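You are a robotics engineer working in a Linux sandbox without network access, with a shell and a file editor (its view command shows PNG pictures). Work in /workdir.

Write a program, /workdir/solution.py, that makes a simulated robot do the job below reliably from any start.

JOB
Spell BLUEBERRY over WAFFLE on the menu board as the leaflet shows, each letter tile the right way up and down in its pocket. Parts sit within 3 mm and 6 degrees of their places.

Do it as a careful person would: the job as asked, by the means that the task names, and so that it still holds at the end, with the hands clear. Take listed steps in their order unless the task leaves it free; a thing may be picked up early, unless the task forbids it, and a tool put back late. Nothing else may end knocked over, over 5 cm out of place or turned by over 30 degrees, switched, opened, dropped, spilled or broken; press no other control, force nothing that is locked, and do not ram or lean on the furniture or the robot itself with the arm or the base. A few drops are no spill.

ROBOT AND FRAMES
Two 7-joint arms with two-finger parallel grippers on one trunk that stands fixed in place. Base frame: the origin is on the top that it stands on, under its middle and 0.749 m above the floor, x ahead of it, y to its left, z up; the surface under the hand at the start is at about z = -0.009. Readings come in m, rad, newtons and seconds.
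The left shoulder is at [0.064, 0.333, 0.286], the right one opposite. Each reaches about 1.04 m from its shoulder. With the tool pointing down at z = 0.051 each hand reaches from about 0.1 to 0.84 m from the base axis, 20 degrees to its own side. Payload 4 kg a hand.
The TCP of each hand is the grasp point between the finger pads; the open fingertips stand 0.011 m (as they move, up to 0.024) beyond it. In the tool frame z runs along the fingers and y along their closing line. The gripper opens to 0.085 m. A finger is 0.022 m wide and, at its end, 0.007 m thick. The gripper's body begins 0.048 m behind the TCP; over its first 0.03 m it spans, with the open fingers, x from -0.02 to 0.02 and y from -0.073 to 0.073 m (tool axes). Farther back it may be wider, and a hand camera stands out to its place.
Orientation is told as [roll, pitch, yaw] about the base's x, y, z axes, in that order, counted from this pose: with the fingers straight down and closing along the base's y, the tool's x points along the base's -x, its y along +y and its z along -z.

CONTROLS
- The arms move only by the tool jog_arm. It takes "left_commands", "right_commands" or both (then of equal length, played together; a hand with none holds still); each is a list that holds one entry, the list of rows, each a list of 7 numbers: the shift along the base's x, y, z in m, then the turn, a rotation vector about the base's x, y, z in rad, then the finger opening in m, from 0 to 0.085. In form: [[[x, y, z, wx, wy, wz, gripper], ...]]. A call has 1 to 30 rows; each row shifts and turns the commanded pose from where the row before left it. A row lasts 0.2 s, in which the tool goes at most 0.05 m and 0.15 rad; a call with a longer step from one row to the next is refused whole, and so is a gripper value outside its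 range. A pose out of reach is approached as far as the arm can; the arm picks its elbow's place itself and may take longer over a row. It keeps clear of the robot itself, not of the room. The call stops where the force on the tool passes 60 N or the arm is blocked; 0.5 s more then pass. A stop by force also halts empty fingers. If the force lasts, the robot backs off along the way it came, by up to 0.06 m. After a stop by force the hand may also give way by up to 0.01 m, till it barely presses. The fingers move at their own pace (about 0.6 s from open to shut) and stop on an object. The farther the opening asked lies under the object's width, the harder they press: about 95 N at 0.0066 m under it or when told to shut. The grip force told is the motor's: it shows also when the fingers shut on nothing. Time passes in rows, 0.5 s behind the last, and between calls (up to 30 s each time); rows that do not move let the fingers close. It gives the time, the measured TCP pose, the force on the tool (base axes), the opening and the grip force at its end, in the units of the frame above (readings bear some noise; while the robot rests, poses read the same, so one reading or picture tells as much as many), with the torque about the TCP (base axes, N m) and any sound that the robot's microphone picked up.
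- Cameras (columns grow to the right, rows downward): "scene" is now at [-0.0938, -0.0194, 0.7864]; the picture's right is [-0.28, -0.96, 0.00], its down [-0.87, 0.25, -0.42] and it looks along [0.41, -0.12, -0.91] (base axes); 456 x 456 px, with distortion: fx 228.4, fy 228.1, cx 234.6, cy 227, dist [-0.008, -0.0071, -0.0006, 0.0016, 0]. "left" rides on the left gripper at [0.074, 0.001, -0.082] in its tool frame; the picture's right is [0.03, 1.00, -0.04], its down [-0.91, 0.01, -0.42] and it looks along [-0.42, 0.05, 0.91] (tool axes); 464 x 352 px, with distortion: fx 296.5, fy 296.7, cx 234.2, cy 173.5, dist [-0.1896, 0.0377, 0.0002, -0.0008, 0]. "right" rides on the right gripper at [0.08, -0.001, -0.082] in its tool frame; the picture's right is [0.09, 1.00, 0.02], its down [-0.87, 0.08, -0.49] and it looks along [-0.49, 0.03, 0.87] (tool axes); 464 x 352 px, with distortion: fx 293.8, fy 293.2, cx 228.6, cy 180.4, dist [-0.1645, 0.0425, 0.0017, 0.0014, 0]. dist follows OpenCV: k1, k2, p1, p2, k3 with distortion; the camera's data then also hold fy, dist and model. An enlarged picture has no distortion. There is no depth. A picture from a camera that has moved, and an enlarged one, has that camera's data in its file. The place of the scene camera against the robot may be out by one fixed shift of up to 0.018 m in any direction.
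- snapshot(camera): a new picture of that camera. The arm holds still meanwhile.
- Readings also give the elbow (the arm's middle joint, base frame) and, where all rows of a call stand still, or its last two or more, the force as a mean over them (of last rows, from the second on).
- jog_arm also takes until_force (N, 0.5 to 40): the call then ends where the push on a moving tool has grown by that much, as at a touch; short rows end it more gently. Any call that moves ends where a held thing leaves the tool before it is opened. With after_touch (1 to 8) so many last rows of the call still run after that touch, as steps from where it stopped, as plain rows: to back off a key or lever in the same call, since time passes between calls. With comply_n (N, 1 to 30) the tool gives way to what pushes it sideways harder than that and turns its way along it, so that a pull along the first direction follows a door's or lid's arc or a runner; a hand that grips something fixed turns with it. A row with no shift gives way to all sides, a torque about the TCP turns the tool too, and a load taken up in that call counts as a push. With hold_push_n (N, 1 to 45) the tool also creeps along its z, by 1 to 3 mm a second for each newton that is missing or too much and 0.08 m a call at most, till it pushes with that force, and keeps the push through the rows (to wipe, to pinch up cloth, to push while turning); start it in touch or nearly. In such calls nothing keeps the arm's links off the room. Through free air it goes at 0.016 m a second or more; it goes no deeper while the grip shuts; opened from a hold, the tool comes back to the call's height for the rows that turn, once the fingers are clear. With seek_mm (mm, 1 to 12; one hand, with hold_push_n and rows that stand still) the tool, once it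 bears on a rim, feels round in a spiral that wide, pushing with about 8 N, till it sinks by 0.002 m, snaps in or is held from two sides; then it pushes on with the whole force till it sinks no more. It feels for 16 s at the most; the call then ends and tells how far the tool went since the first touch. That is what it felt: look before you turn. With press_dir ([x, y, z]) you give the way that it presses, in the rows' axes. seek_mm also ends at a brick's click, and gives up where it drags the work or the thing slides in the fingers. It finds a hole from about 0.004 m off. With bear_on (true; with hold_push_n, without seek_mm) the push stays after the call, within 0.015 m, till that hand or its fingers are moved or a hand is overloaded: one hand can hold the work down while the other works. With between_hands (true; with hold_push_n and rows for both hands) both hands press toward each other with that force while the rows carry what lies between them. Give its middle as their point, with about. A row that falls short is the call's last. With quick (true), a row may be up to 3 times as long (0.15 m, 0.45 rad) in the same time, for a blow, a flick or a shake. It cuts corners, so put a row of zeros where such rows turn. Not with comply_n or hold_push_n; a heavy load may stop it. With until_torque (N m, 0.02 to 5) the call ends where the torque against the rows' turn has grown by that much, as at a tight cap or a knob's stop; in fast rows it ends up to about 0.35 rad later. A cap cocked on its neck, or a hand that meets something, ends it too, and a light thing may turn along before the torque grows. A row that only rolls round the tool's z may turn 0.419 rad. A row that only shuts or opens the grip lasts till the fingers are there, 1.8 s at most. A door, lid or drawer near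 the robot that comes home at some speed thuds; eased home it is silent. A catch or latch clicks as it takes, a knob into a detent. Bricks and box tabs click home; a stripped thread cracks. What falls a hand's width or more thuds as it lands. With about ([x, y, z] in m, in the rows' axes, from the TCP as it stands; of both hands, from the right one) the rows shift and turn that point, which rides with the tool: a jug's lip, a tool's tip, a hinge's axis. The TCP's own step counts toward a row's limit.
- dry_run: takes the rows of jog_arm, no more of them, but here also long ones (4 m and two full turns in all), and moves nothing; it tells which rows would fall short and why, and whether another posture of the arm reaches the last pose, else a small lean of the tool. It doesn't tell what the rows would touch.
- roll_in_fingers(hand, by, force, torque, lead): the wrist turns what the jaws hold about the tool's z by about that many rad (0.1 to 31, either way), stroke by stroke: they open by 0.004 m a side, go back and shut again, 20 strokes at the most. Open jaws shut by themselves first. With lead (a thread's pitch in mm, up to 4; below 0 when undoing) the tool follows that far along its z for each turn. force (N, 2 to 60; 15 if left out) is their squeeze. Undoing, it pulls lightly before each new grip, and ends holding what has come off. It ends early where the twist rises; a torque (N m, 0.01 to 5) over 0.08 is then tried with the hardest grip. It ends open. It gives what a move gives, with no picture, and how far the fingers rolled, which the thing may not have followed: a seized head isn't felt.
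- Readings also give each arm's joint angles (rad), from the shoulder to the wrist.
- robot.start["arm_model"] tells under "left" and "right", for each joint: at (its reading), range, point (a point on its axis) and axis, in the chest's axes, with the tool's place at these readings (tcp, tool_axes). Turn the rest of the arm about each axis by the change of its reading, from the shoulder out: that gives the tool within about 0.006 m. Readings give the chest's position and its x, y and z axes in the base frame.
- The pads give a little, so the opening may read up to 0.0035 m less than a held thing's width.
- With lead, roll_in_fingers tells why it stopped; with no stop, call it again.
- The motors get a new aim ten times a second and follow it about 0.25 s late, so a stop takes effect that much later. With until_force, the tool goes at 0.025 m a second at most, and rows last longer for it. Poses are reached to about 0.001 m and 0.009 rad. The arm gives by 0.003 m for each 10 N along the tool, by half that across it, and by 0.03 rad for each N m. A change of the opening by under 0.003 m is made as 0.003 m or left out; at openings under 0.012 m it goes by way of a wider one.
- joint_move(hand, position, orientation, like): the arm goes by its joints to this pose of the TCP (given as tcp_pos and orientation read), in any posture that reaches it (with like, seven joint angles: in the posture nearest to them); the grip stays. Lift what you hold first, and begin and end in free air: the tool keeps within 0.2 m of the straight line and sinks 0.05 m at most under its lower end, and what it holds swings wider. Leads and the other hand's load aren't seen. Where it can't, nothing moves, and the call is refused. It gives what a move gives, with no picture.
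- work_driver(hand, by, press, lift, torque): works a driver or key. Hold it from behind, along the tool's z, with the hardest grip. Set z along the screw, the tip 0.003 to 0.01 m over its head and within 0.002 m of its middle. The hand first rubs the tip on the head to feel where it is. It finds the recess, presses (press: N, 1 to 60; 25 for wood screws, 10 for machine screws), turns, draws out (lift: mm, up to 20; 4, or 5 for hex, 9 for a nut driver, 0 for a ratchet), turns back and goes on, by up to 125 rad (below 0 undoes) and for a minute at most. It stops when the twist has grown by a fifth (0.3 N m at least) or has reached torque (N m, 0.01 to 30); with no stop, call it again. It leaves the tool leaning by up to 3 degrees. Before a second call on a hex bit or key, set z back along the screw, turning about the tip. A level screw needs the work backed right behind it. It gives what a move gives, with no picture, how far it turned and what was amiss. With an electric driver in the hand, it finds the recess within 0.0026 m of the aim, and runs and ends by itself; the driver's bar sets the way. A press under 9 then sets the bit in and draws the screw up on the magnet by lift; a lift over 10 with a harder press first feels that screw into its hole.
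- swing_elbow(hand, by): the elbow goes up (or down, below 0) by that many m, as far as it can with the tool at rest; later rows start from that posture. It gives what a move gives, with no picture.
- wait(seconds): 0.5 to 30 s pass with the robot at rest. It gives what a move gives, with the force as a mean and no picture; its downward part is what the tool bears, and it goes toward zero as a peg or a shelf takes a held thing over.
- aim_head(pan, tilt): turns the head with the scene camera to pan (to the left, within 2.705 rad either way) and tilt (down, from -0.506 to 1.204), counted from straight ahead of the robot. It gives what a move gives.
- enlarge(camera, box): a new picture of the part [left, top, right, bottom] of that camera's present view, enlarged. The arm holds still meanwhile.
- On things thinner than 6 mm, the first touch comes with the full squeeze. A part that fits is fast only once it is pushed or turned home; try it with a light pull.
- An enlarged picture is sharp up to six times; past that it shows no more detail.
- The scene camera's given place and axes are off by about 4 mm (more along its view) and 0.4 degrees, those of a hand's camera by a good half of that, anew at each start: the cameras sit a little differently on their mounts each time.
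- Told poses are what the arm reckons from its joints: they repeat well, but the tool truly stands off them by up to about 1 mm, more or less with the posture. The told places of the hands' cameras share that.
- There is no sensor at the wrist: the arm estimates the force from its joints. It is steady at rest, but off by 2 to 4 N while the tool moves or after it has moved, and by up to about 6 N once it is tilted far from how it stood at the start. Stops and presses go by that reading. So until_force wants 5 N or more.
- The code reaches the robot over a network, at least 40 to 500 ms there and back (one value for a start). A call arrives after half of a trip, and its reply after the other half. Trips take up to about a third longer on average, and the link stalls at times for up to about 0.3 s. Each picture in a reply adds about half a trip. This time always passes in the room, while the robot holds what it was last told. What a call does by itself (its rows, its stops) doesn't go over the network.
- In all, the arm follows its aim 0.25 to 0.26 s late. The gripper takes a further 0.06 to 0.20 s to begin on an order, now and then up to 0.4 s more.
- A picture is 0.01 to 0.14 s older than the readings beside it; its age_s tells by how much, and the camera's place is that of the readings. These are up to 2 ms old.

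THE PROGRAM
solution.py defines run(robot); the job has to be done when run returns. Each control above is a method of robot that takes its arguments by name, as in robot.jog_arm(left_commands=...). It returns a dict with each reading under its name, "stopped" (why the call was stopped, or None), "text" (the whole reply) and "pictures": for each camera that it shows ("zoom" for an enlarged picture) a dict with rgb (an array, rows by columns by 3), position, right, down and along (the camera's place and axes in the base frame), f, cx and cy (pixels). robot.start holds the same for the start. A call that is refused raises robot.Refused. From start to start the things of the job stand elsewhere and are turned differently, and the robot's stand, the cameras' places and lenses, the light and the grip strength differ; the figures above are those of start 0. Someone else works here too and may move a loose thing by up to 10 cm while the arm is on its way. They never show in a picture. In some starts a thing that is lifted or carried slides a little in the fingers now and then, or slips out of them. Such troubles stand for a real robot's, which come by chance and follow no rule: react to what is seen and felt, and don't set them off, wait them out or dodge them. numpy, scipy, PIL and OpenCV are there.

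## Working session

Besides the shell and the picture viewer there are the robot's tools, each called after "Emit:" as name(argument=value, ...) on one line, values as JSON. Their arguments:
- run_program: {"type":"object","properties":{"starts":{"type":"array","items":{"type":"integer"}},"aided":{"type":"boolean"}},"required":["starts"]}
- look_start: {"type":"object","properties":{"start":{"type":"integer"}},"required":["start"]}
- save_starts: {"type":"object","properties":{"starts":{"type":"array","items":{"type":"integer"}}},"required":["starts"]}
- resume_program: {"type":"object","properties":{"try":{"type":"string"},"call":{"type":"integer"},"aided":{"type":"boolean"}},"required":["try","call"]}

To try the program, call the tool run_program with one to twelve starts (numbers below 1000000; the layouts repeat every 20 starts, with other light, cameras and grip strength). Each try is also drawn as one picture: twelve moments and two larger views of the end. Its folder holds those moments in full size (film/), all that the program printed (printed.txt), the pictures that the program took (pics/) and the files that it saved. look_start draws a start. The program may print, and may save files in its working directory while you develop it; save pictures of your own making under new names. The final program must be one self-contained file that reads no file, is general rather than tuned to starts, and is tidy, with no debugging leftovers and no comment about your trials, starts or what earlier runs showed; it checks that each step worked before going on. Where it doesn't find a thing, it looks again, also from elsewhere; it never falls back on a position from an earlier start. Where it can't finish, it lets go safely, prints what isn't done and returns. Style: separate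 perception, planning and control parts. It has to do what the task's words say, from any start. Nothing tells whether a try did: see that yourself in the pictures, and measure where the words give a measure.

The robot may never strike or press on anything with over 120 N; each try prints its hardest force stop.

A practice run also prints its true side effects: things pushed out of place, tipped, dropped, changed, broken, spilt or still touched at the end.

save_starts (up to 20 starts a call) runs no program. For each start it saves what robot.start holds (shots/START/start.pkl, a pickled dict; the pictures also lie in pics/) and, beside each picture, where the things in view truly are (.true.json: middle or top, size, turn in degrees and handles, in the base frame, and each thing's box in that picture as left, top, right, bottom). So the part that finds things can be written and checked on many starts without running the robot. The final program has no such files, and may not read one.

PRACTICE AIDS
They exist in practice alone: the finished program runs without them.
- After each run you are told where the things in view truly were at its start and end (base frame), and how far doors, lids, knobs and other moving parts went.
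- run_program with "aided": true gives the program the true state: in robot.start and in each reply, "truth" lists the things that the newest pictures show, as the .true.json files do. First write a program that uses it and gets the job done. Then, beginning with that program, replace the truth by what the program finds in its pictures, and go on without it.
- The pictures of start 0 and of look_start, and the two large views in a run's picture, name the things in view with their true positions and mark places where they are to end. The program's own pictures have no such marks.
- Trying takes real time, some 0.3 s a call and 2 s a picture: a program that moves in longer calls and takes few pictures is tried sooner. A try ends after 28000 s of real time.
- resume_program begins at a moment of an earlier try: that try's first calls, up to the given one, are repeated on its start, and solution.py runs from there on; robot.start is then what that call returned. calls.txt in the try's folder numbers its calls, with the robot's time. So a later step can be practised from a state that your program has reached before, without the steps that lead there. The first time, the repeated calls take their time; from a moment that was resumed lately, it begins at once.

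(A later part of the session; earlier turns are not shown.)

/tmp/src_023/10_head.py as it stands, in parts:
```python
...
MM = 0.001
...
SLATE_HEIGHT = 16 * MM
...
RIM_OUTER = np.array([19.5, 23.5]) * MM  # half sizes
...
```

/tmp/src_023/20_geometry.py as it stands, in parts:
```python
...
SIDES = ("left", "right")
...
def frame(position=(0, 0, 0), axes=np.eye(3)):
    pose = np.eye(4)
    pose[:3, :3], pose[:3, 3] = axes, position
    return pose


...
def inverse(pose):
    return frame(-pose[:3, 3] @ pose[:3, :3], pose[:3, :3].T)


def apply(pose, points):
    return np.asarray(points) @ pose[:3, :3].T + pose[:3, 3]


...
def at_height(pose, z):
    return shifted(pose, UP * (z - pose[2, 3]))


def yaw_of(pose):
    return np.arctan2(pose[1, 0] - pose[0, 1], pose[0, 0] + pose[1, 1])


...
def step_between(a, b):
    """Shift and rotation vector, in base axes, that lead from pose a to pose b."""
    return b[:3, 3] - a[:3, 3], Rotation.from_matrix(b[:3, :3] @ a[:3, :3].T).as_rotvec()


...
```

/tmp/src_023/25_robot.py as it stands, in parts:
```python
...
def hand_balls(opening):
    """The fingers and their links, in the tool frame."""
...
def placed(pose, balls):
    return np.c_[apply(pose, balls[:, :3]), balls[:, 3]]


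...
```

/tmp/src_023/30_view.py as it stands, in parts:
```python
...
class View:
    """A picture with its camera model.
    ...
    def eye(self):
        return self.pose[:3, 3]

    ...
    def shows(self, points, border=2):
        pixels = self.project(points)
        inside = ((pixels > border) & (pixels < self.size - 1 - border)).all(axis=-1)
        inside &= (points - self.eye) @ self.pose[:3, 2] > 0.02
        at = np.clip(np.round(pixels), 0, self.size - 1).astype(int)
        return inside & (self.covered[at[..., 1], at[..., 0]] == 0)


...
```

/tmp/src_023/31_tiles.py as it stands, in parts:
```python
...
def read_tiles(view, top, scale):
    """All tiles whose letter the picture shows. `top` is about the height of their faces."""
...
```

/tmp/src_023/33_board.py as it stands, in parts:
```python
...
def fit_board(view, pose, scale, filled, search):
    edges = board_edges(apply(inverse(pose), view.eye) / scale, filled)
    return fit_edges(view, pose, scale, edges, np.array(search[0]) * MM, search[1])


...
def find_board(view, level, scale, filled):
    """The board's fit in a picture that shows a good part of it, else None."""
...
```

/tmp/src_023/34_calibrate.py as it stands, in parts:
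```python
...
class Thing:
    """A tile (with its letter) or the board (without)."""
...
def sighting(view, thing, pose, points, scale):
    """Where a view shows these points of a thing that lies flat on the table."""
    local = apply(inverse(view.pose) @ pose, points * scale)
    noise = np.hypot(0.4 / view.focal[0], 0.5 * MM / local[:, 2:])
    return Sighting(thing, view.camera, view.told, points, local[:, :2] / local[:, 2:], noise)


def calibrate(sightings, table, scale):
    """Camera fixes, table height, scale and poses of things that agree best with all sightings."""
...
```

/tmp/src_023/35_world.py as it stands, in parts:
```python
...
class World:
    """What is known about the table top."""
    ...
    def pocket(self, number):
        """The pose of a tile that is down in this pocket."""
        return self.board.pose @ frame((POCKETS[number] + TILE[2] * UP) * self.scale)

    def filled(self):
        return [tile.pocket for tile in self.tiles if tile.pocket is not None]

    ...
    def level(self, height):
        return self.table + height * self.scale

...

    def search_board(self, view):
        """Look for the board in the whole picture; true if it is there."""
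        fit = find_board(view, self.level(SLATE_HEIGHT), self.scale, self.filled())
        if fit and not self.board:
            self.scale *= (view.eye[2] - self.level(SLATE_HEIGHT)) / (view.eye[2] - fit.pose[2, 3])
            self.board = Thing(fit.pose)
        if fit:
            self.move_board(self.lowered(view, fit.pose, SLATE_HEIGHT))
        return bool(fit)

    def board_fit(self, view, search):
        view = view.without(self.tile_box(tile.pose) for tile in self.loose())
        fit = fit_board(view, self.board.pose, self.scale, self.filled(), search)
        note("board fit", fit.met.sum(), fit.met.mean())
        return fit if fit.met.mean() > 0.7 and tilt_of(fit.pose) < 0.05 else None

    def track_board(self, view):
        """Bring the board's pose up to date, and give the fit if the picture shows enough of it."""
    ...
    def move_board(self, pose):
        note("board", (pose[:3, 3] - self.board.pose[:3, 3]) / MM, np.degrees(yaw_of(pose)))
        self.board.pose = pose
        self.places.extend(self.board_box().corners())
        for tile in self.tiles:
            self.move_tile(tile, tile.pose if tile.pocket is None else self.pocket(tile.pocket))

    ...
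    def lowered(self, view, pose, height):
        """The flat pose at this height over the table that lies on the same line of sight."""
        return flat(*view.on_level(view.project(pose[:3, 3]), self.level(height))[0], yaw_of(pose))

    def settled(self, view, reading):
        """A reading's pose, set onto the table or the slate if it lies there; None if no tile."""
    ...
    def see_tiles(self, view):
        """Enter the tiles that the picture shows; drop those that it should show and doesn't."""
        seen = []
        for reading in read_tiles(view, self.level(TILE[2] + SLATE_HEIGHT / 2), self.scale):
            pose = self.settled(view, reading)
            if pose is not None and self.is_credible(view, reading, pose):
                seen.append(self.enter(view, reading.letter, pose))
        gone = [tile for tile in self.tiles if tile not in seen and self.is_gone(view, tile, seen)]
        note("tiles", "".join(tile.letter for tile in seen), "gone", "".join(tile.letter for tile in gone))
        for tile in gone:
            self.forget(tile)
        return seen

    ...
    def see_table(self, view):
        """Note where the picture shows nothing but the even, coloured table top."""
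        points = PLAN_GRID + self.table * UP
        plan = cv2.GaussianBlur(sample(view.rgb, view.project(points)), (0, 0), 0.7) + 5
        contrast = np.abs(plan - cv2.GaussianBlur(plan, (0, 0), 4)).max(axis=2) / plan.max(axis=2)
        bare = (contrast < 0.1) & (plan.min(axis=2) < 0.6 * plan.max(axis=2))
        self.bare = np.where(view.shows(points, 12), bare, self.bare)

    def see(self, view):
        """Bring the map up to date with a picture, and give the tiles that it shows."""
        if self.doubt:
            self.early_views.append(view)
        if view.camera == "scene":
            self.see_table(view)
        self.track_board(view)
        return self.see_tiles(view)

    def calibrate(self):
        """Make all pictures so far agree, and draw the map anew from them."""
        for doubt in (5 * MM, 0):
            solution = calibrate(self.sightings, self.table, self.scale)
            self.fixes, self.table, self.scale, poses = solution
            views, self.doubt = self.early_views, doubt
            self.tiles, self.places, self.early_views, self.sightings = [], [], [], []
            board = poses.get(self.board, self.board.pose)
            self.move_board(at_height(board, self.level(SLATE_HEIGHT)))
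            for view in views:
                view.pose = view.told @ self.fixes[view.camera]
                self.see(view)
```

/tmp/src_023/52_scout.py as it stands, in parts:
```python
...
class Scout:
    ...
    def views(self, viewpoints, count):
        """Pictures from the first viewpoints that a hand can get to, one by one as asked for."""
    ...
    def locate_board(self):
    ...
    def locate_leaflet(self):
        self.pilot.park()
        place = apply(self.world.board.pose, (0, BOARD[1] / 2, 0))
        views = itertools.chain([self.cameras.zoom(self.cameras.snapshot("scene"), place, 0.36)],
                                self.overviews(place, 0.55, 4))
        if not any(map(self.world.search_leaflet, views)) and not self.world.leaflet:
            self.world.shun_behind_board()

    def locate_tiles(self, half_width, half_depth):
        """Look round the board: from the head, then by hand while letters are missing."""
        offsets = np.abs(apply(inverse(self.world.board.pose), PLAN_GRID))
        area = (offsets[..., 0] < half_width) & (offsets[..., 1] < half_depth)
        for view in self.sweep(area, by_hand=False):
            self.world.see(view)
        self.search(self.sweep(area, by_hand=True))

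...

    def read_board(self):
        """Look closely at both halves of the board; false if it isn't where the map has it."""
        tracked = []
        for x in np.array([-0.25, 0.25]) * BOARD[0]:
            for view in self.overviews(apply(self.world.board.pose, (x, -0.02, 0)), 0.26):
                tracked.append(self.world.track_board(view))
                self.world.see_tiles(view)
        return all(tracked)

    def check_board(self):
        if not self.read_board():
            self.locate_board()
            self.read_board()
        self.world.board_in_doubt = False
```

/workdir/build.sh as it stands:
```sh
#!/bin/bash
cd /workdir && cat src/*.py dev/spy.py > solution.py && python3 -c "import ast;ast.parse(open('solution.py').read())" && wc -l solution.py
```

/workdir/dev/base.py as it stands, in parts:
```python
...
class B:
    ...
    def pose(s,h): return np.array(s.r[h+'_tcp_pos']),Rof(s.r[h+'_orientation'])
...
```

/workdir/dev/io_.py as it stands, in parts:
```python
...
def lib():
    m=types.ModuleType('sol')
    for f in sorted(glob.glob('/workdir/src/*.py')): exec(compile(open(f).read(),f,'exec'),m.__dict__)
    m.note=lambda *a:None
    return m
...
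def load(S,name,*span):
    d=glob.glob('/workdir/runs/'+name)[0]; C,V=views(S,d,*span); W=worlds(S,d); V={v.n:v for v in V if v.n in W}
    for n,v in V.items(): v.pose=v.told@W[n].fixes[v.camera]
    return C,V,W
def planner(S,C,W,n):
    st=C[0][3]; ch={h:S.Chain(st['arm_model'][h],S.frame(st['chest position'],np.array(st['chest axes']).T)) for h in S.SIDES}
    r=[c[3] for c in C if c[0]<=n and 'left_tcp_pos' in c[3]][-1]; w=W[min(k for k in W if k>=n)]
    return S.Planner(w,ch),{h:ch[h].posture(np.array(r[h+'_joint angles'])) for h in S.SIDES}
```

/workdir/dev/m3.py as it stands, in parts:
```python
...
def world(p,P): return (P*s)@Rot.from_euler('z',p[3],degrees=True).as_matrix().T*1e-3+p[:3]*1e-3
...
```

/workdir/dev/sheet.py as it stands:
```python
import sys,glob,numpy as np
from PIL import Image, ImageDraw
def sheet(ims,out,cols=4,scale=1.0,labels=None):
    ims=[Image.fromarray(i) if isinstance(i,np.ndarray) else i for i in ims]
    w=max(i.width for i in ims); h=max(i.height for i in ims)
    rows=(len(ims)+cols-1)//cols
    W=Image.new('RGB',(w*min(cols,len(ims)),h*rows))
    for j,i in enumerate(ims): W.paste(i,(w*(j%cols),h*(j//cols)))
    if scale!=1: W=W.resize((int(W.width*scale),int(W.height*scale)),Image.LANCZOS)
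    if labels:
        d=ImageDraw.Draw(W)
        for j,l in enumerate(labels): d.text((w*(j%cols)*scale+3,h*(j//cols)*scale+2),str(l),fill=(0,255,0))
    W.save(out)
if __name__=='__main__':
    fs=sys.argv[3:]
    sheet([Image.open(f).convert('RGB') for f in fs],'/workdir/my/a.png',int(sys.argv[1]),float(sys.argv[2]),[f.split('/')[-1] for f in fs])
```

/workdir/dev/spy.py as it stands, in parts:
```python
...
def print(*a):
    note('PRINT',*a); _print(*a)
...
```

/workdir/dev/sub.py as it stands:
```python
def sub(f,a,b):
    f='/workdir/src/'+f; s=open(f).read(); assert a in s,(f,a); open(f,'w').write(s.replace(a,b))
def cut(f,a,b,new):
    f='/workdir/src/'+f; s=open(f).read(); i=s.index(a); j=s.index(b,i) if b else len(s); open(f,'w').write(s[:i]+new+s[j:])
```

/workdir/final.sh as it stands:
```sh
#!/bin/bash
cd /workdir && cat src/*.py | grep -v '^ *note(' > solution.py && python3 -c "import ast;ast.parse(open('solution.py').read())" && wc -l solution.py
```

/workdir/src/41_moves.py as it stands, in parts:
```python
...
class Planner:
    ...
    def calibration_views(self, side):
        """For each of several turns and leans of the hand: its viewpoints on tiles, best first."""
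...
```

```bash
cd /workdir && cat > /tmp/r1.py <<'E'
import sys; sys.path.insert(0,'/workdir/dev')
from io_ import *
import json,copy
S=lib(); C,V,W=load(S,'025_start162',0,0)
w0=W[1324]; st=C[0][3]
def tool(r,h): return S.frame(r[h+'_tcp_pos'],S.Rotation.from_euler('xyz',r[h+'_orientation']).as_matrix()@S.TOOL_DOWN)
def cam(p): return S.frame(p['position'],np.array([p['right'],p['down'],p['along']]).T)
mount={h:S.inverse(tool(st,h))@cam(st['pictures'][h]) for h in S.SIDES}
def view(n,opening=.085):
    f=glob.glob('runs/024_start162/pics/%d_*.png'%n)[0]; p=json.load(open(f[:-3]+'json')); p['rgb']=cv2.imread(f)[...,::-1].copy(); h=f.split('_')[-1][:-4]
    T=cam(p)@S.inverse(mount[h]); return S.View(h,p,w0.fixes[h],S.placed(T,S.hand_balls(opening)))
if __name__=='__main__':
  print(w0.scale,w0.table,w0.board.pose[:3,3],np.degrees(S.yaw_of(w0.board.pose)))
  for h in w0.fixes: print(h,np.concatenate(S.step_between(np.eye(4),w0.fixes[h]))*1e3)
  for n in (281,284,512,521,686,689):
    w=copy.deepcopy(w0); v=view(n); k={281:3,284:3,512:11,521:11}.get(n,15)
    w.tiles=[t for t in w.tiles if t.pocket is not None and t.pocket<k]
    fit=S.fit_board(v,w.board.pose,w.scale,w.filled(),S.BOARD_NEAR)
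    print(n,'fit',fit.met.sum(),fit.met.mean().round(2),(np.concatenate(S.step_between(w0.board.pose,fit.pose))*1e3).round(1))
    w.track_board(v); print('   board',(np.concatenate(S.step_between(w0.board.pose,w.board.pose))*1e3).round(1))
    for r in S.read_tiles(v,w.level(.026),w.scale):
        p=w.settled(v,r)
        if p is None: print('     ',r.letter,'none'); continue
        k=min(range(15),key=lambda k:np.linalg.norm(w.pocket(k)[:3,3]-p[:3,3]))
        print('     ',r.letter,k,round(r.match,2),(np.concatenate(S.step_between(w.pocket(k),p))*1e3).round(1),(np.concatenate(S.step_between(w0.pocket(k),p))*1e3).round(1)[:3],round((r.pose[2,3]-p[2,3])*1e3,1))
E
python3 /tmp/r1.py
```

```text
0.9673625114035422 -0.009700396874110366 [0.2038 0.5317 0.0058] -84.31791385806793
scene [ 8.5658  6.3983 15.7633 -8.1436 -1.9896  5.4438]
left [-0.9644 -1.1926 -0.8206  1.995  -1.3193 -0.6264]
right [ 1.7274 -0.8026  0.3193 -1.8731  2.9105 -4.0713]
281 fit 706 1.0 [-0.5 -0.4 -0.5  0.3 -0.1  6.7]
   board [-0.5 -0.5  0.   0.   0.   6.7]
      U 2 0.98 [  0.5  -0.   -0.   -0.    0.  -12.6] [-0.5 -0.5 -0. ] -1.2
      F 8 0.97 [ -121.7  -138.1   -15.5    -0.     -0.  -1926.4] [-121.2 -138.4  -15.5] -1.4
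284 fit 692 1.0 [-0.   0.4 -0.6  0.3 -0.   5.5]
   board [-0.1  0.6  0.   0.   0.   5.5]
      B 0 0.98 [ 0.  -0.1 -0.  -0.   0.  -1.8] [-0.9  0.5 -0. ] -0.8
      B 0 0.98 [  -8.7   82.9  -15.5    0.     0.  2482.7] [ -9.6  83.5 -15.5] 0.4
      L 1 0.98 [ 0.2 -0.3 -0.  -0.   0.  -1.8] [-0.5  0.4 -0. ] -2.4
      F 0 0.98 [  69.9   82.5  -15.5    0.    -0.  -694.9] [ 69.   83.1 -15.5] -0.4
      U 2 0.97 [ 0.4 -0.3 -0.   0.   0.  -8.3] [-0.1  0.3 -0. ] -0.8
      E 0 0.97 [ -131.3   126.4   -15.5     0.      0.  -3014.4] [-132.2  127.   -15.5] 1.2
512 fit 565 1.0 [-0.   0.1 -0.5 -0.   0.8  6.3]
   board [-0.1 -0.   0.   0.   0.   6.3]
      U 2 0.98 [  0.3  -0.1  -0.    0.    0.  -17. ] [-0.3 -0.  -0. ] -0.6
      Y 8 0.98 [ 0.2  0.4 -0.  -0.   0.   8.3] [ 1.   0.5 -0. ] -0.8
      B 4 0.97 [ 0.3  0.3 -0.  -0.   0.  -4.4] [ 0.2  0.3 -0. ] -1.2
      F 8 0.97 [ -122.   -138.2   -15.5    -0.     -0.  -1925.9] [-121.1 -138.1  -15.5] -0.6
      E 3 0.97 [ 0.4 -0.4 -0.   0.   0.  -4.2] [ 0.1 -0.4 -0. ] -1.4
      E 5 0.97 [-0.2 -0.1 -0.   0.   0.  -5.4] [-0.1 -0.  -0. ] -1.1
      R 7 0.96 [ 0.4  0.5 -0.   0.   0.   5. ] [ 1.   0.6 -0. ] -0.8
      R 6 0.96 [-0.   0.5  0.   0.   0.   1.9] [0.4 0.6 0. ] 0.1
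521 fit 617 1.0 [-0.2  0.6 -0.9  0.8  0.3  5. ]
   board [-0.3  0.9  0.   0.   0.   5. ]
      B 0 0.98 [-0.1 -0.2 -0.  -0.   0.  -1.6] [-1.2  0.8 -0. ] -1.6
      R 6 0.98 [-0.   0.7 -0.  -0.   0.   7.6] [ 0.   1.7 -0. ] -2.0
      B 4 0.98 [ 0.3  0.2 -0.   0.   0.   5.9] [-0.   1.2 -0. ] -0.5
      U 2 0.97 [ 0.2 -0.3 -0.   0.   0.  -6.6] [-0.5  0.6 -0. ] -0.7
      L 1 0.97 [ 0.  -0.3 -0.  -0.   0.  -0.1] [-0.9  0.6 -0. ] -1.8
      A 10 0.97 [ 0.1 -0.1  0.  -0.   0.  -0. ] [-0.5  0.5  0. ] 0.4
      F 0 0.97 [  69.8   82.3  -15.5    0.     0.  -699.6] [ 68.7  83.2 -15.5] -0.5
      E 5 0.97 [-0.2 -0.1 -0.  -0.   0.  -1.4] [-0.4  0.9 -0. ] -1.6
      E 3 0.97 [ 0.3 -0.6 -0.  -0.   0.   0.5] [-0.2  0.3 -0. ] -1.5
      W 9 0.96 [-0.2 -0.2 -0.  -0.   0.   2.7] [-0.9  0.4 -0. ] -0.2
686 fit 519 0.92 [-0.1  0.2 -0.6  0.5  0.1  5.5]
   board [-0.2  0.4  0.   0.   0.   5.5]
      L 13 0.98 [-0.2  0.3 -0.   0.  -0.   1. ] [-0.1  0.4 -0. ] -1.8
      F 12 0.98 [ 0.3  0.3 -0.   0.  -0.  -0.1] [ 0.2  0.4 -0. ] -1.8
      B 0 0.98 [-0.2  0.1 -0.   0.   0.  -0.1] [-1.2  0.4 -0. ] -0.9
      F 11 0.98 [-0.2 -0.  -0.  -0.  -0.   2.5] [-0.5  0.1 -0. ] -2.2
      B 4 0.98 [ 0.3  0.2 -0.  -0.   0.  -1.4] [ 0.1  0.7 -0. ] -0.6
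      L 1 0.98 [ 0.  -0.1 -0.  -0.   0.  -0.1] [-0.8  0.2 -0. ] -1.8
      R 6 0.97 [ 0.   0.6 -0.  -0.   0.   8.7] [ 0.2  1.1 -0. ] -1.9
      U 2 0.97 [ 0.2 -0.2 -0.   0.   0.  -6.8] [-0.4  0.2 -0. ] -0.7
      A 10 0.97 [-0.  -0.   0.  -0.   0.  -1.9] [-0.5  0.   0. ] 0.7
      E 5 0.97 [-0.2 -0.1 -0.  -0.   0.  -2.3] [-0.2  0.3 -0. ] -1.6
      E 3 0.97 [ 0.3 -0.5 -0.  -0.   0.   1.5] [-0.1 -0.1 -0. ] -0.8
      W 9 0.97 [-0.3 -0.1 -0.   0.   0.   3.9] [-0.9 -0.1 -0. ] -0.2
689 fit 481 0.9 [ 0.   0.1 -0.8 -0.3  1.1  5.7]
   board [-0.1 -0.1  0.   0.   0.   5.7]
      U 2 0.98 [  0.2  -0.2  -0.   -0.    0.  -18.6] [-0.4 -0.3 -0. ] -0.9
      L 1 0.98 [ 0.  -0.3 -0.   0.   0.   0.7] [-0.7 -0.4 -0. ] -2.4
      F 11 0.98 [-0.1  0.  -0.   0.  -0.   0.8] [-0.4 -0.4 -0. ] -1.2
      Y 8 0.98 [ 0.2  0.4 -0.  -0.   0.   9.1] [ 1.   0.5 -0. ] -1.0
      B 4 0.98 [ 0.3  0.1 -0.   0.   0.  -0.3] [ 0.1  0.1 -0. ] -0.9
      F 12 0.97 [ 0.3  0.3 -0.  -0.  -0.   1.1] [ 0.3 -0.1 -0. ] -1.3
      L 13 0.97 [-0.2  0.3 -0.  -0.   0.   2.5] [-0.  -0.1 -0. ] -2.2
      E 3 0.97 [ 0.3 -0.6 -0.   0.   0.  -1.2] [-0.  -0.7 -0. ] -1.5
      E 5 0.97 [-0.2 -0.2 -0.  -0.   0.  -5.5] [-0.2 -0.2 -0. ] -1.6
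      R 7 0.96 [ 0.4  0.5 -0.   0.   0.   7.4] [ 0.9  0.5 -0. ] -1.2
      R 6 0.96 [0.  0.5 0.  0.  0.  8.3] [0.3 0.5 0. ] 0.0
      E 14 0.96 [-0.2  0.3 -0.   0.  -0.  -3.5] [ 0.3 -0.1 -0. ] -1.8
```

```bash
cd /workdir && ls runs/024_start162/pics/*.png | sed 's/.*\///;s/.png//' | head -52 | tr '\n' ' '; echo; ls runs/025_start162/pics/*.png | sed 's/.*\///;s/.png//' | sort -n | head -52 | tr '\n' ' '; echo; awk '/^  #/{c=$1; if($2=="snapshot"||$2=="enlarge")printf "\n%s %s %s",c,$2,$5} /^\. (tiles|board|calib|leaf)/{printf " |%s",substr($0,2,150)} /MOVE/{exit}' runs/025_start162/log.txt | cut -c1-330 | head -50
```

```text
000_left 000_right 000_scene 012_scene 013_zoom 015_scene 016_zoom 020_left 024_scene 025_zoom 026_zoom 027_zoom 028_zoom 030_zoom 031_zoom 032_zoom 037_left 041_left 045_left 049_left 054_left 060_left 070_right 079_left 083_left 086_left 090_left 093_left 098_left 102_left 109_right 113_right 116_right 120_right 123_right 126_right 130_right 133_right 138_scene 139_zoom 144_right 153_right 158_right 167_left 176_left 182_left 186_left 191_left 195_left 198_left 201_scene 202_zoom 
000_left 000_right 000_scene 012_scene 013_zoom 015_scene 016_zoom 020_left 024_scene 025_zoom 026_zoom 027_zoom 028_zoom 030_zoom 031_zoom 032_zoom 037_left 041_left 045_left 049_left 054_left 058_left 061_left 066_left 069_left 073_left 077_left 082_left 085_left 089_left 094_left 103_right 106_right 110_right 113_right 117_right 120_right 124_right 127_right 132_scene 133_zoom 136_left 139_left 147_left 153_left 157_left 166_left 169_left 173_left 177_left 180_left 184_left 

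#9 snapshot 'scene'}
#10 enlarge 'scene', | board [-8.0 -12.4 19.9] -83.7
#11 snapshot 'scene'}
#12 enlarge 'scene',
#15 snapshot 'left'}
#18 snapshot 'scene'}
#19 enlarge 'scene', | board fit 67 1 | tiles BYFLPRWLK gone 
#20 enlarge 'scene', | board fit 5 0.417 | tiles AERET gone 
#21 enlarge 'scene', | board fit 197 1 | tiles WPL gone 
#22 enlarge 'scene', | board fit 3 0.25 | tiles RTE gone 
#23 enlarge 'scene', | board fit 0 0 | tiles R gone 
#24 enlarge 'scene', | board fit 0 0 | tiles BYFPLK gone 
#25 enlarge 'scene', | board fit 0 0 | tiles R gone 
#29 snapshot 'left'} | board fit 54 0.871 | tiles K gone 
#32 snapshot 'left'} | board fit 483 0.57 | tiles ULK gone 
#35 snapshot 'left'} | board fit 228 0.613 | tiles  gone 
#38 snapshot 'left'} | board fit 14 0.824 | tiles  gone 
#42 snapshot 'left'} | board fit 0 0 | tiles  gone 
#45 snapshot 'left'} | board fit 23 0.287 | tiles YK gone 
#48 snapshot 'left'} | board fit 0 0 | tiles K gone 
#51 snapshot 'left'} | board fit 0 0 | tiles BPFLKL gone 
#54 snapshot 'left'} | board fit 53 0.883 | tiles YRLK gone 
#57 snapshot 'left'} | board fit 81 0.964 | tiles LBWLK gone 
#60 snapshot 'left'} | board fit 0 0 | tiles PYFBWLRK gone 
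#64 snapshot 'left'} | board fit 61 0.656 | tiles RE gone 
#67 snapshot 'left'} | board fit 0 0 | tiles RTBEE gone 
#70 snapshot 'left'} | board fit 30 0.938 | tiles BE gone 
#74 snapshot 'left'} | board fit 0 0 | tiles PBFKL gone 
#81 snapshot 'right'} | board fit 20 0.952 | tiles BLPYLK gone 
#84 snapshot 'right'} | board fit 0 0 | tiles PFBLYK gone 
#87 snapshot 'right'} | board fit 0 0 | tiles BLLWK gone 
#90 snapshot 'right'} | board fit 3 0.125 | tiles YBPLFK gone 
#93 snapshot 'right'} | board fit 0 0 | tiles YBFLK gone 
#96 snapshot 'right'} | board fit 0 0 | tiles YPBLK gone 
#99 snapshot 'right'} | board fit 0 0 | tiles BFLK gone 
#102 snapshot 'right'} | board fit 0 0 | tiles R gone  | calibrated 110 0.344 [0.00884 0.00579 0.0155 -0.00882 -0.00212 0.00549 -0.000682 -0.00134 -0.000582 0.00161 -0.00232 -0.000325 0.00181 -0.000606 0.00 | board [-2.0 -12.5 -9.9] -84.1 | board fit 67 1 | tiles BYFLPRWLK gone  | board fit 4 0.2 | tiles AEERT gone  | board fit 
#106 snapshot 'scene'}
#107 enlarge 'scene',
#110 snapshot 'left'}
```

```bash
cd /workdir && cat > /tmp/r2.py <<'E'
import sys; sys.path.insert(0,'/workdir/dev'); sys.path.insert(0,'/tmp')
from r1 import *
import r1
C,V,W=load(S,'025_start162',0,30)
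S.note=lambda *a: print('   ',*[np.round(x,4) if isinstance(x,(np.ndarray,float)) else x for x in a]) if a[0] in VERB else None
VERB=('calibrated',)
w=copy.deepcopy(W[19])
for n in range(19,26): w.see(V[n])
def hv(n,o=.085):
    v=view(n,o); v.pose=v.told@w.fixes[v.camera]; return v
for n in (37,41,45,49,54,60,70,79,83,86,90,93,98,102,109,113,116,120,123,126,130,133):
    f=glob.glob('runs/024_start162/pics/%03d_*.png'%n)[0]; p=json.load(open(f[:-3]+'json')); p['rgb']=cv2.imread(f)[...,::-1].copy(); h=f.split('_')[-1][:-4]
    v=S.View(h,p,np.eye(4),S.placed(cam(p)@S.inverse(mount[h]),S.hand_balls(.085))); print(n,''.join(t.letter for t in w.see(v)),end=' ')
print(); w.calibrate()
print(w.scale,w.table,w.board.pose[:3,3],np.degrees(S.yaw_of(w.board.pose)))
for h in w.fixes: print(h,np.concatenate(S.step_between(np.eye(4),w.fixes[h]))*1e3)
pickle.dump((w.fixes,w.table,w.scale,w.board.pose),open('/tmp/cal162.pkl','wb'))
VERB=('board fit','board','tiles')
for n,o in ((186,.04),(191,.04),(195,.085),(198,.085),(205,.085),(208,.085),(281,.085),(284,.085)):
    print(n); w.see(hv(n,o))
E
python3 /tmp/r2.py | cut -c1-250;  P=runs/024_start162/pics; python3 dev/sheet.py 4 0.7 $P/{144,153,158,167,176,182,186,191,195,198,205,208,212,219,224,230}_*.png
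```

```text
37 K 41 AK 45  49  54 L 60  70 YK 79 BPFLLK 83 YPBLLWFK 86 LPLBRWK 90 PBLLWK 93 PLBW 98 LR 102 PBFKL 109 LBPYLKF 113 PYFBLK 116 BLWLK 120 YBLPFK 123 YBFLK 126 YPLBK 130 BFLK 133 R 
    calibrated 110 2.9492 [ 0.0094  0.0044  0.0151 -0.0104 -0.0027  0.0068 -0.0004 -0.0018 -0.      0.0005 -0.0029  0.0004  0.0019 -0.0002  0.0012  0.0003  0.0021 -0.0017 -0.0108  1.    ]
    calibrated 89 0.3333 [ 0.0054  0.008   0.0168 -0.0064  0.0024  0.0063 -0.0003 -0.0023 -0.0002 -0.0013 -0.0034  0.0006  0.0018  0.0002  0.0011  0.0018  0.0023 -0.0005 -0.0108  0.9999]
0.9999374757292786 -0.010773165853681278 [0.2173 0.5519 0.0052] -91.17297902257657
scene [ 5.4245  7.9925 16.7681 -6.429   2.437   6.2929]
left [-0.2764 -2.3286 -0.1741 -1.344  -3.4334  0.6486]
right [ 1.8007  0.249   1.1152  1.8101  2.3375 -0.4841]
186
    board fit 40 0.1961
    tiles  gone 
191
    board fit 32 0.1893
    tiles B gone 
195
    board fit 128 0.177
    tiles BU gone 
198
    board fit 171 0.2041
    tiles  gone 
205
    board fit 122 0.1603
    tiles BB gone 
208
    board fit 170 0.2432
    tiles F gone 
281
    board fit 156 0.2216
    tiles UF gone 
284
    board fit 119 0.1628
    tiles BBLUE gone 
```

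View /workdir/my/a.png

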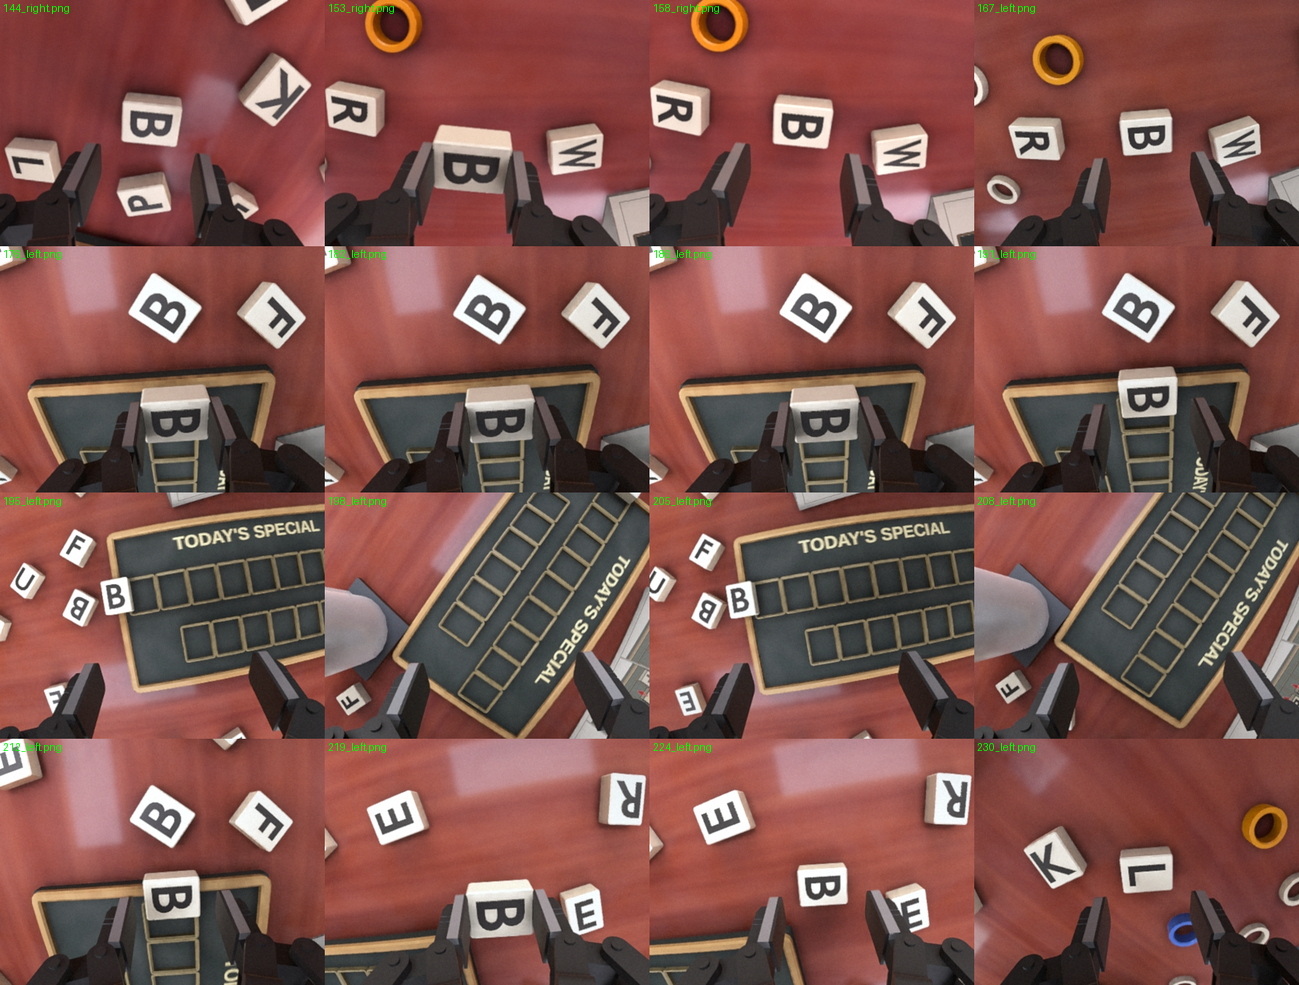

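```bash
cd /workdir && sed -n 104,150p src/33_board.py && python3 - <<'E'
import sys; sys.path.insert(0,'dev')
from sub import sub,cut
cut('35_world.py','    def search_board(self, view):','    def board_fit(','''    def search_board(self, view):
        """Look for the board in the whole picture; true if it is there."""
        fit = find_board(view, self.level(SLATE_HEIGHT), self.scale, self.filled())
        if not fit:
            return False
        first, self.board = not self.board, self.board or Thing(fit.pose)
        met = fit.points[fit.met]
        self.sightings.append(sighting(view, self.board, fit.pose, met[::8], self.scale))
        if first:
            self.scale *= (view.eye[2] - self.level(SLATE_HEIGHT)) / (view.eye[2] - fit.pose[2, 3])
        self.move_board(self.lowered(view, fit.pose, SLATE_HEIGHT))
        return True

''')
sub('35_world.py','''        """Enter the tiles that the picture shows; drop those that it should show and doesn't."""
        seen = []
''','''        """Enter the tiles that the picture shows; drop those that it should show and doesn't."""
        if self.doubt:
            self.early_views.append(view)
        seen = []
''')
cut('35_world.py','    def see(self, view):',None,'''    def see(self, view):
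        """Bring the map up to date with a picture, and give the tiles that it shows."""
        if view.camera == "scene":
            self.see_table(view)
        if self.doubt < RIM_OUTER[0] / 2:  # else one rim may pass for another
            self.track_board(view)
        return self.see_tiles(view)

    def calibrate(self, doubt):
        """Make all pictures so far agree, and draw the map anew from them with less doubt."""
        solution = calibrate(self.sightings, self.table, self.scale)
        self.fixes, self.table, self.scale, poses = solution
        views, self.doubt = self.early_views, doubt
        self.tiles, self.places, self.early_views, self.sightings = [], [], [], []
        self.move_board(at_height(poses.get(self.board, self.board.pose), self.level(SLATE_HEIGHT)))
        for view in views:
            view.pose = view.told @ self.fixes[view.camera]
            self.see(view)


''')
cut('52_scout.py','    def calibrate(self):','    def read_board(','''    def look_with_both_hands(self):
        for side in SIDES:
            for viewpoints in self.planner.calibration_views(side):
                for view in self.views(viewpoints, 1):
                    self.world.see(view)

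    def survey(self):
        """Find all things, and calibrate: the cameras by the tiles, then the scale by the board."""
        self.locate_board()
        self.locate_leaflet()
        self.locate_tiles(0.58, 0.36)
        self.look_with_both_hands()
        self.world.calibrate(doubt=5 * MM)
        self.locate_leaflet()
        self.check_board()
        self.world.calibrate(doubt=0)

''')
E
cat > dev/round1.py <<'E'
"""Offline: first calibration round on recorded surveys, against the recorded final map."""
import sys; sys.path.insert(0,'/workdir/dev')
from io_ import *
import os
S=lib(); part=int(sys.argv[1])
runs=sorted(os.path.basename(d) for p in ('019*','020*','025*') for d in glob.glob('/workdir/runs/'+p))
for name in runs[part::2]:
    C,V,W=load(S,name,0,125); n1=min(n for n in W if not W[n].doubt); ref=W[n1]; end=W[max(W)]
    w=S.World(); ns=sorted(n for n in V if n<n1); kind={c[0]:c[1] for c in C}
    for n in ns:
        v=V[n]
        if v.camera=='scene' and kind[n]=='snapshot': continue
        if not w.board: w.search_board(v)
        else: w.see(v)
    w.early_views=[]; w.calibrate(.005)
    probe=S.apply(ref.board.pose,np.array([[-.2,.2,.25],[.2,.2,.25],[0,.15,0]])); told=V[ns[0]].told
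    d=S.apply(told@w.fixes['scene']@S.inverse(told@ref.fixes['scene']),probe)-probe
    print(name,'scale %.4f table %.1f'%(w.scale/ref.scale-1,(w.table-ref.table)*1e3),'board',(np.concatenate(S.step_between(end.board.pose,w.board.pose))*1e3).round(1)[[0,1,5]],'scene',np.linalg.norm(d,axis=1).max().round(4),flush=True)
E
export OMP_NUM_THREADS=1 OPENBLAS_NUM_THREADS=1; (timeout 560 python3 dev/round1.py 0 > /tmp/t0.txt 2>&1 & timeout 560 python3 dev/round1.py 1 > /tmp/t1.txt 2>&1; wait); sort /tmp/t0.txt /tmp/t1.txt
```

```text
def find_board(view, level, scale, filled):
    """The board's fit in a picture that shows a good part of it, else None."""
    fits = []
    for pose, seeming in board_guesses(view, level):
        pose = shifted(pose, (pose[:3, 3] - view.eye) * (scale / seeming - 1))
        for slip in (-2, 0, 2):
            start = pose @ frame((slip * RIM_OUTER[0] * scale, 0, 0))
            fits.append(fit_board(view, start, scale, filled, BOARD_FAR))
    return max(filter(is_certain, fits), key=lambda fit: fit.met.sum(), default=None)


def is_certain(fit):
    """The pockets repeat, so a fit is certain only where it meets the heading too."""
    heading = fit.met[fit.points[:, 2] == 0]
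    return heading.sum() > 60 and heading.mean() > 0.65 and fit.met.mean() > 0.45


def find_leaflet(view, board, table, scale):
    """The leaflet's corners, from its foot: a long line from coloured table to grey paper."""
    greyness = (view.rgb.min(axis=2) + 5) / (view.rgb.max(axis=2) + 5)
    middle = apply(board, (0, BOARD[1] / 2 * scale + 0.07, 0))
    lines = []
    for yaw in yaw_of(board) + np.radians(np.arange(-35, 35.1, 0.5)):
        points = apply(flat(*middle[:2], table, yaw), grid(0.4, 0.09, 2 * MM))
        on_board = (np.abs(apply(inverse(board), points)) < BOARD * scale / 2)[..., :2].all(axis=-1)
        plan = sample(greyness, view.project(points))
        rise = np.clip(plan[4:] - plan[:-4], 0, 0.6) * (view.shows(points) & ~on_board)[2:-2]
        row = rise.sum(axis=1).argmax()
        lines.append((rise[row], plan[row + 4], points[row + 2].copy()))
    rise, behind, line = max(lines, key=lambda line: line[0].sum())
    if rise.sum() < 15:
        return None
    step, shown = np.percentile(rise, 75), view.shows(line)
    paper = behind > np.median(behind[rise >= step]) - 0.55 * step
    gain = np.cumsum(np.where(paper, np.where(rise > 0.35 * step, 1, -0.3), -4))
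    last = np.argmax(gain - np.minimum.accumulate(gain))
    first = np.argmin(gain[:last + 1])
    foot = line[last] - line[first]
    width = np.linalg.norm(foot)
    if width < 0.3 or not shown[max(first - 4, 0):last + 5].all():
        return None
    pose = flat(*(line[first] + line[last]) / 2, np.arctan2(foot[1], foot[0]))
    return apply(pose, LEAFLET * width)


019_start140 scale -0.0010 table 0.3 board [-1.   0.  -0.6] scene 0.0012
019_start141 scale -0.0014 table 0.3 board [-0.6 -0.6  3.3] scene 0.0017
019_start142 scale 0.0008 table 0.4 board [-1.  -0.8  2.4] scene 0.0015
019_start143 scale -0.0012 table -0.1 board [-0.5  0.7 -2.5] scene 0.0013
019_start144 scale -0.0018 table -0.2 board [-0.5  0.   0.6] scene 0.0012
019_start145 scale -0.0016 table 0.3 board [-0.8  0.3  1.9] scene 0.0015
019_start146 scale 0.0001 table -0.0 board [-0.8 -0.2  0.9] scene 0.0007
019_start147 scale -0.0024 table 0.2 board [ 0.  -0.8  1.9] scene 0.0016
019_start148 scale -0.0019 table 0.2 board [-0.8  0.1  0.8] scene 0.0012
019_start149 scale -0.0001 table -0.1 board [-0.7 -0.5 -1.9] scene 0.001
020_start150 scale -0.0004 table -0.3 board [-0.1 -1.1  0.1] scene 0.0017
020_start151 scale -0.0027 table 0.1 board [-0.9 -1.6  6.3] scene 0.0021
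020_start152 scale -0.0015 table -0.5 board [-0.8  0.  -0.9] scene 0.0013
020_start153 scale -0.0008 table -0.1 board [-0.8 -0.1  0.1] scene 0.0011
020_start154 scale -0.0013 table -0.2 board [ 0.2 -0.8  3.4] scene 0.0017
020_start155 scale -0.0008 table 0.0 board [-0.2 -0.5  1.2] scene 0.0011
020_start156 scale -0.0017 table 0.3 board [-0.3 -0.   0.9] scene 0.0007
020_start157 scale -0.0025 table 0.1 board [-1.2  0.4 -0.6] scene 0.0011
020_start158 scale -0.0011 table 0.6 board [-1.3  0.3 -0.6] scene 0.0005
020_start159 scale 0.0005 table -0.2 board [-0.9 -1.1 -3.5] scene 0.0014
025_start162 scale 0.0039 table -0.1 board [-0.8 -0.5  0.9] scene 0.0004
025_start166 scale -0.0006 table -0.1 board [-1.5 -0.6  0.4] scene 0.0004
```

```bash
cd /workdir && ./final.sh && python3 dev/lint.py; awk 'length>100' solution.py; ./build.sh
```

```text
2216 solution.py
unused def run
unused globals {'run'}
  '")\n    job.report()\n'
2276 solution.py
```

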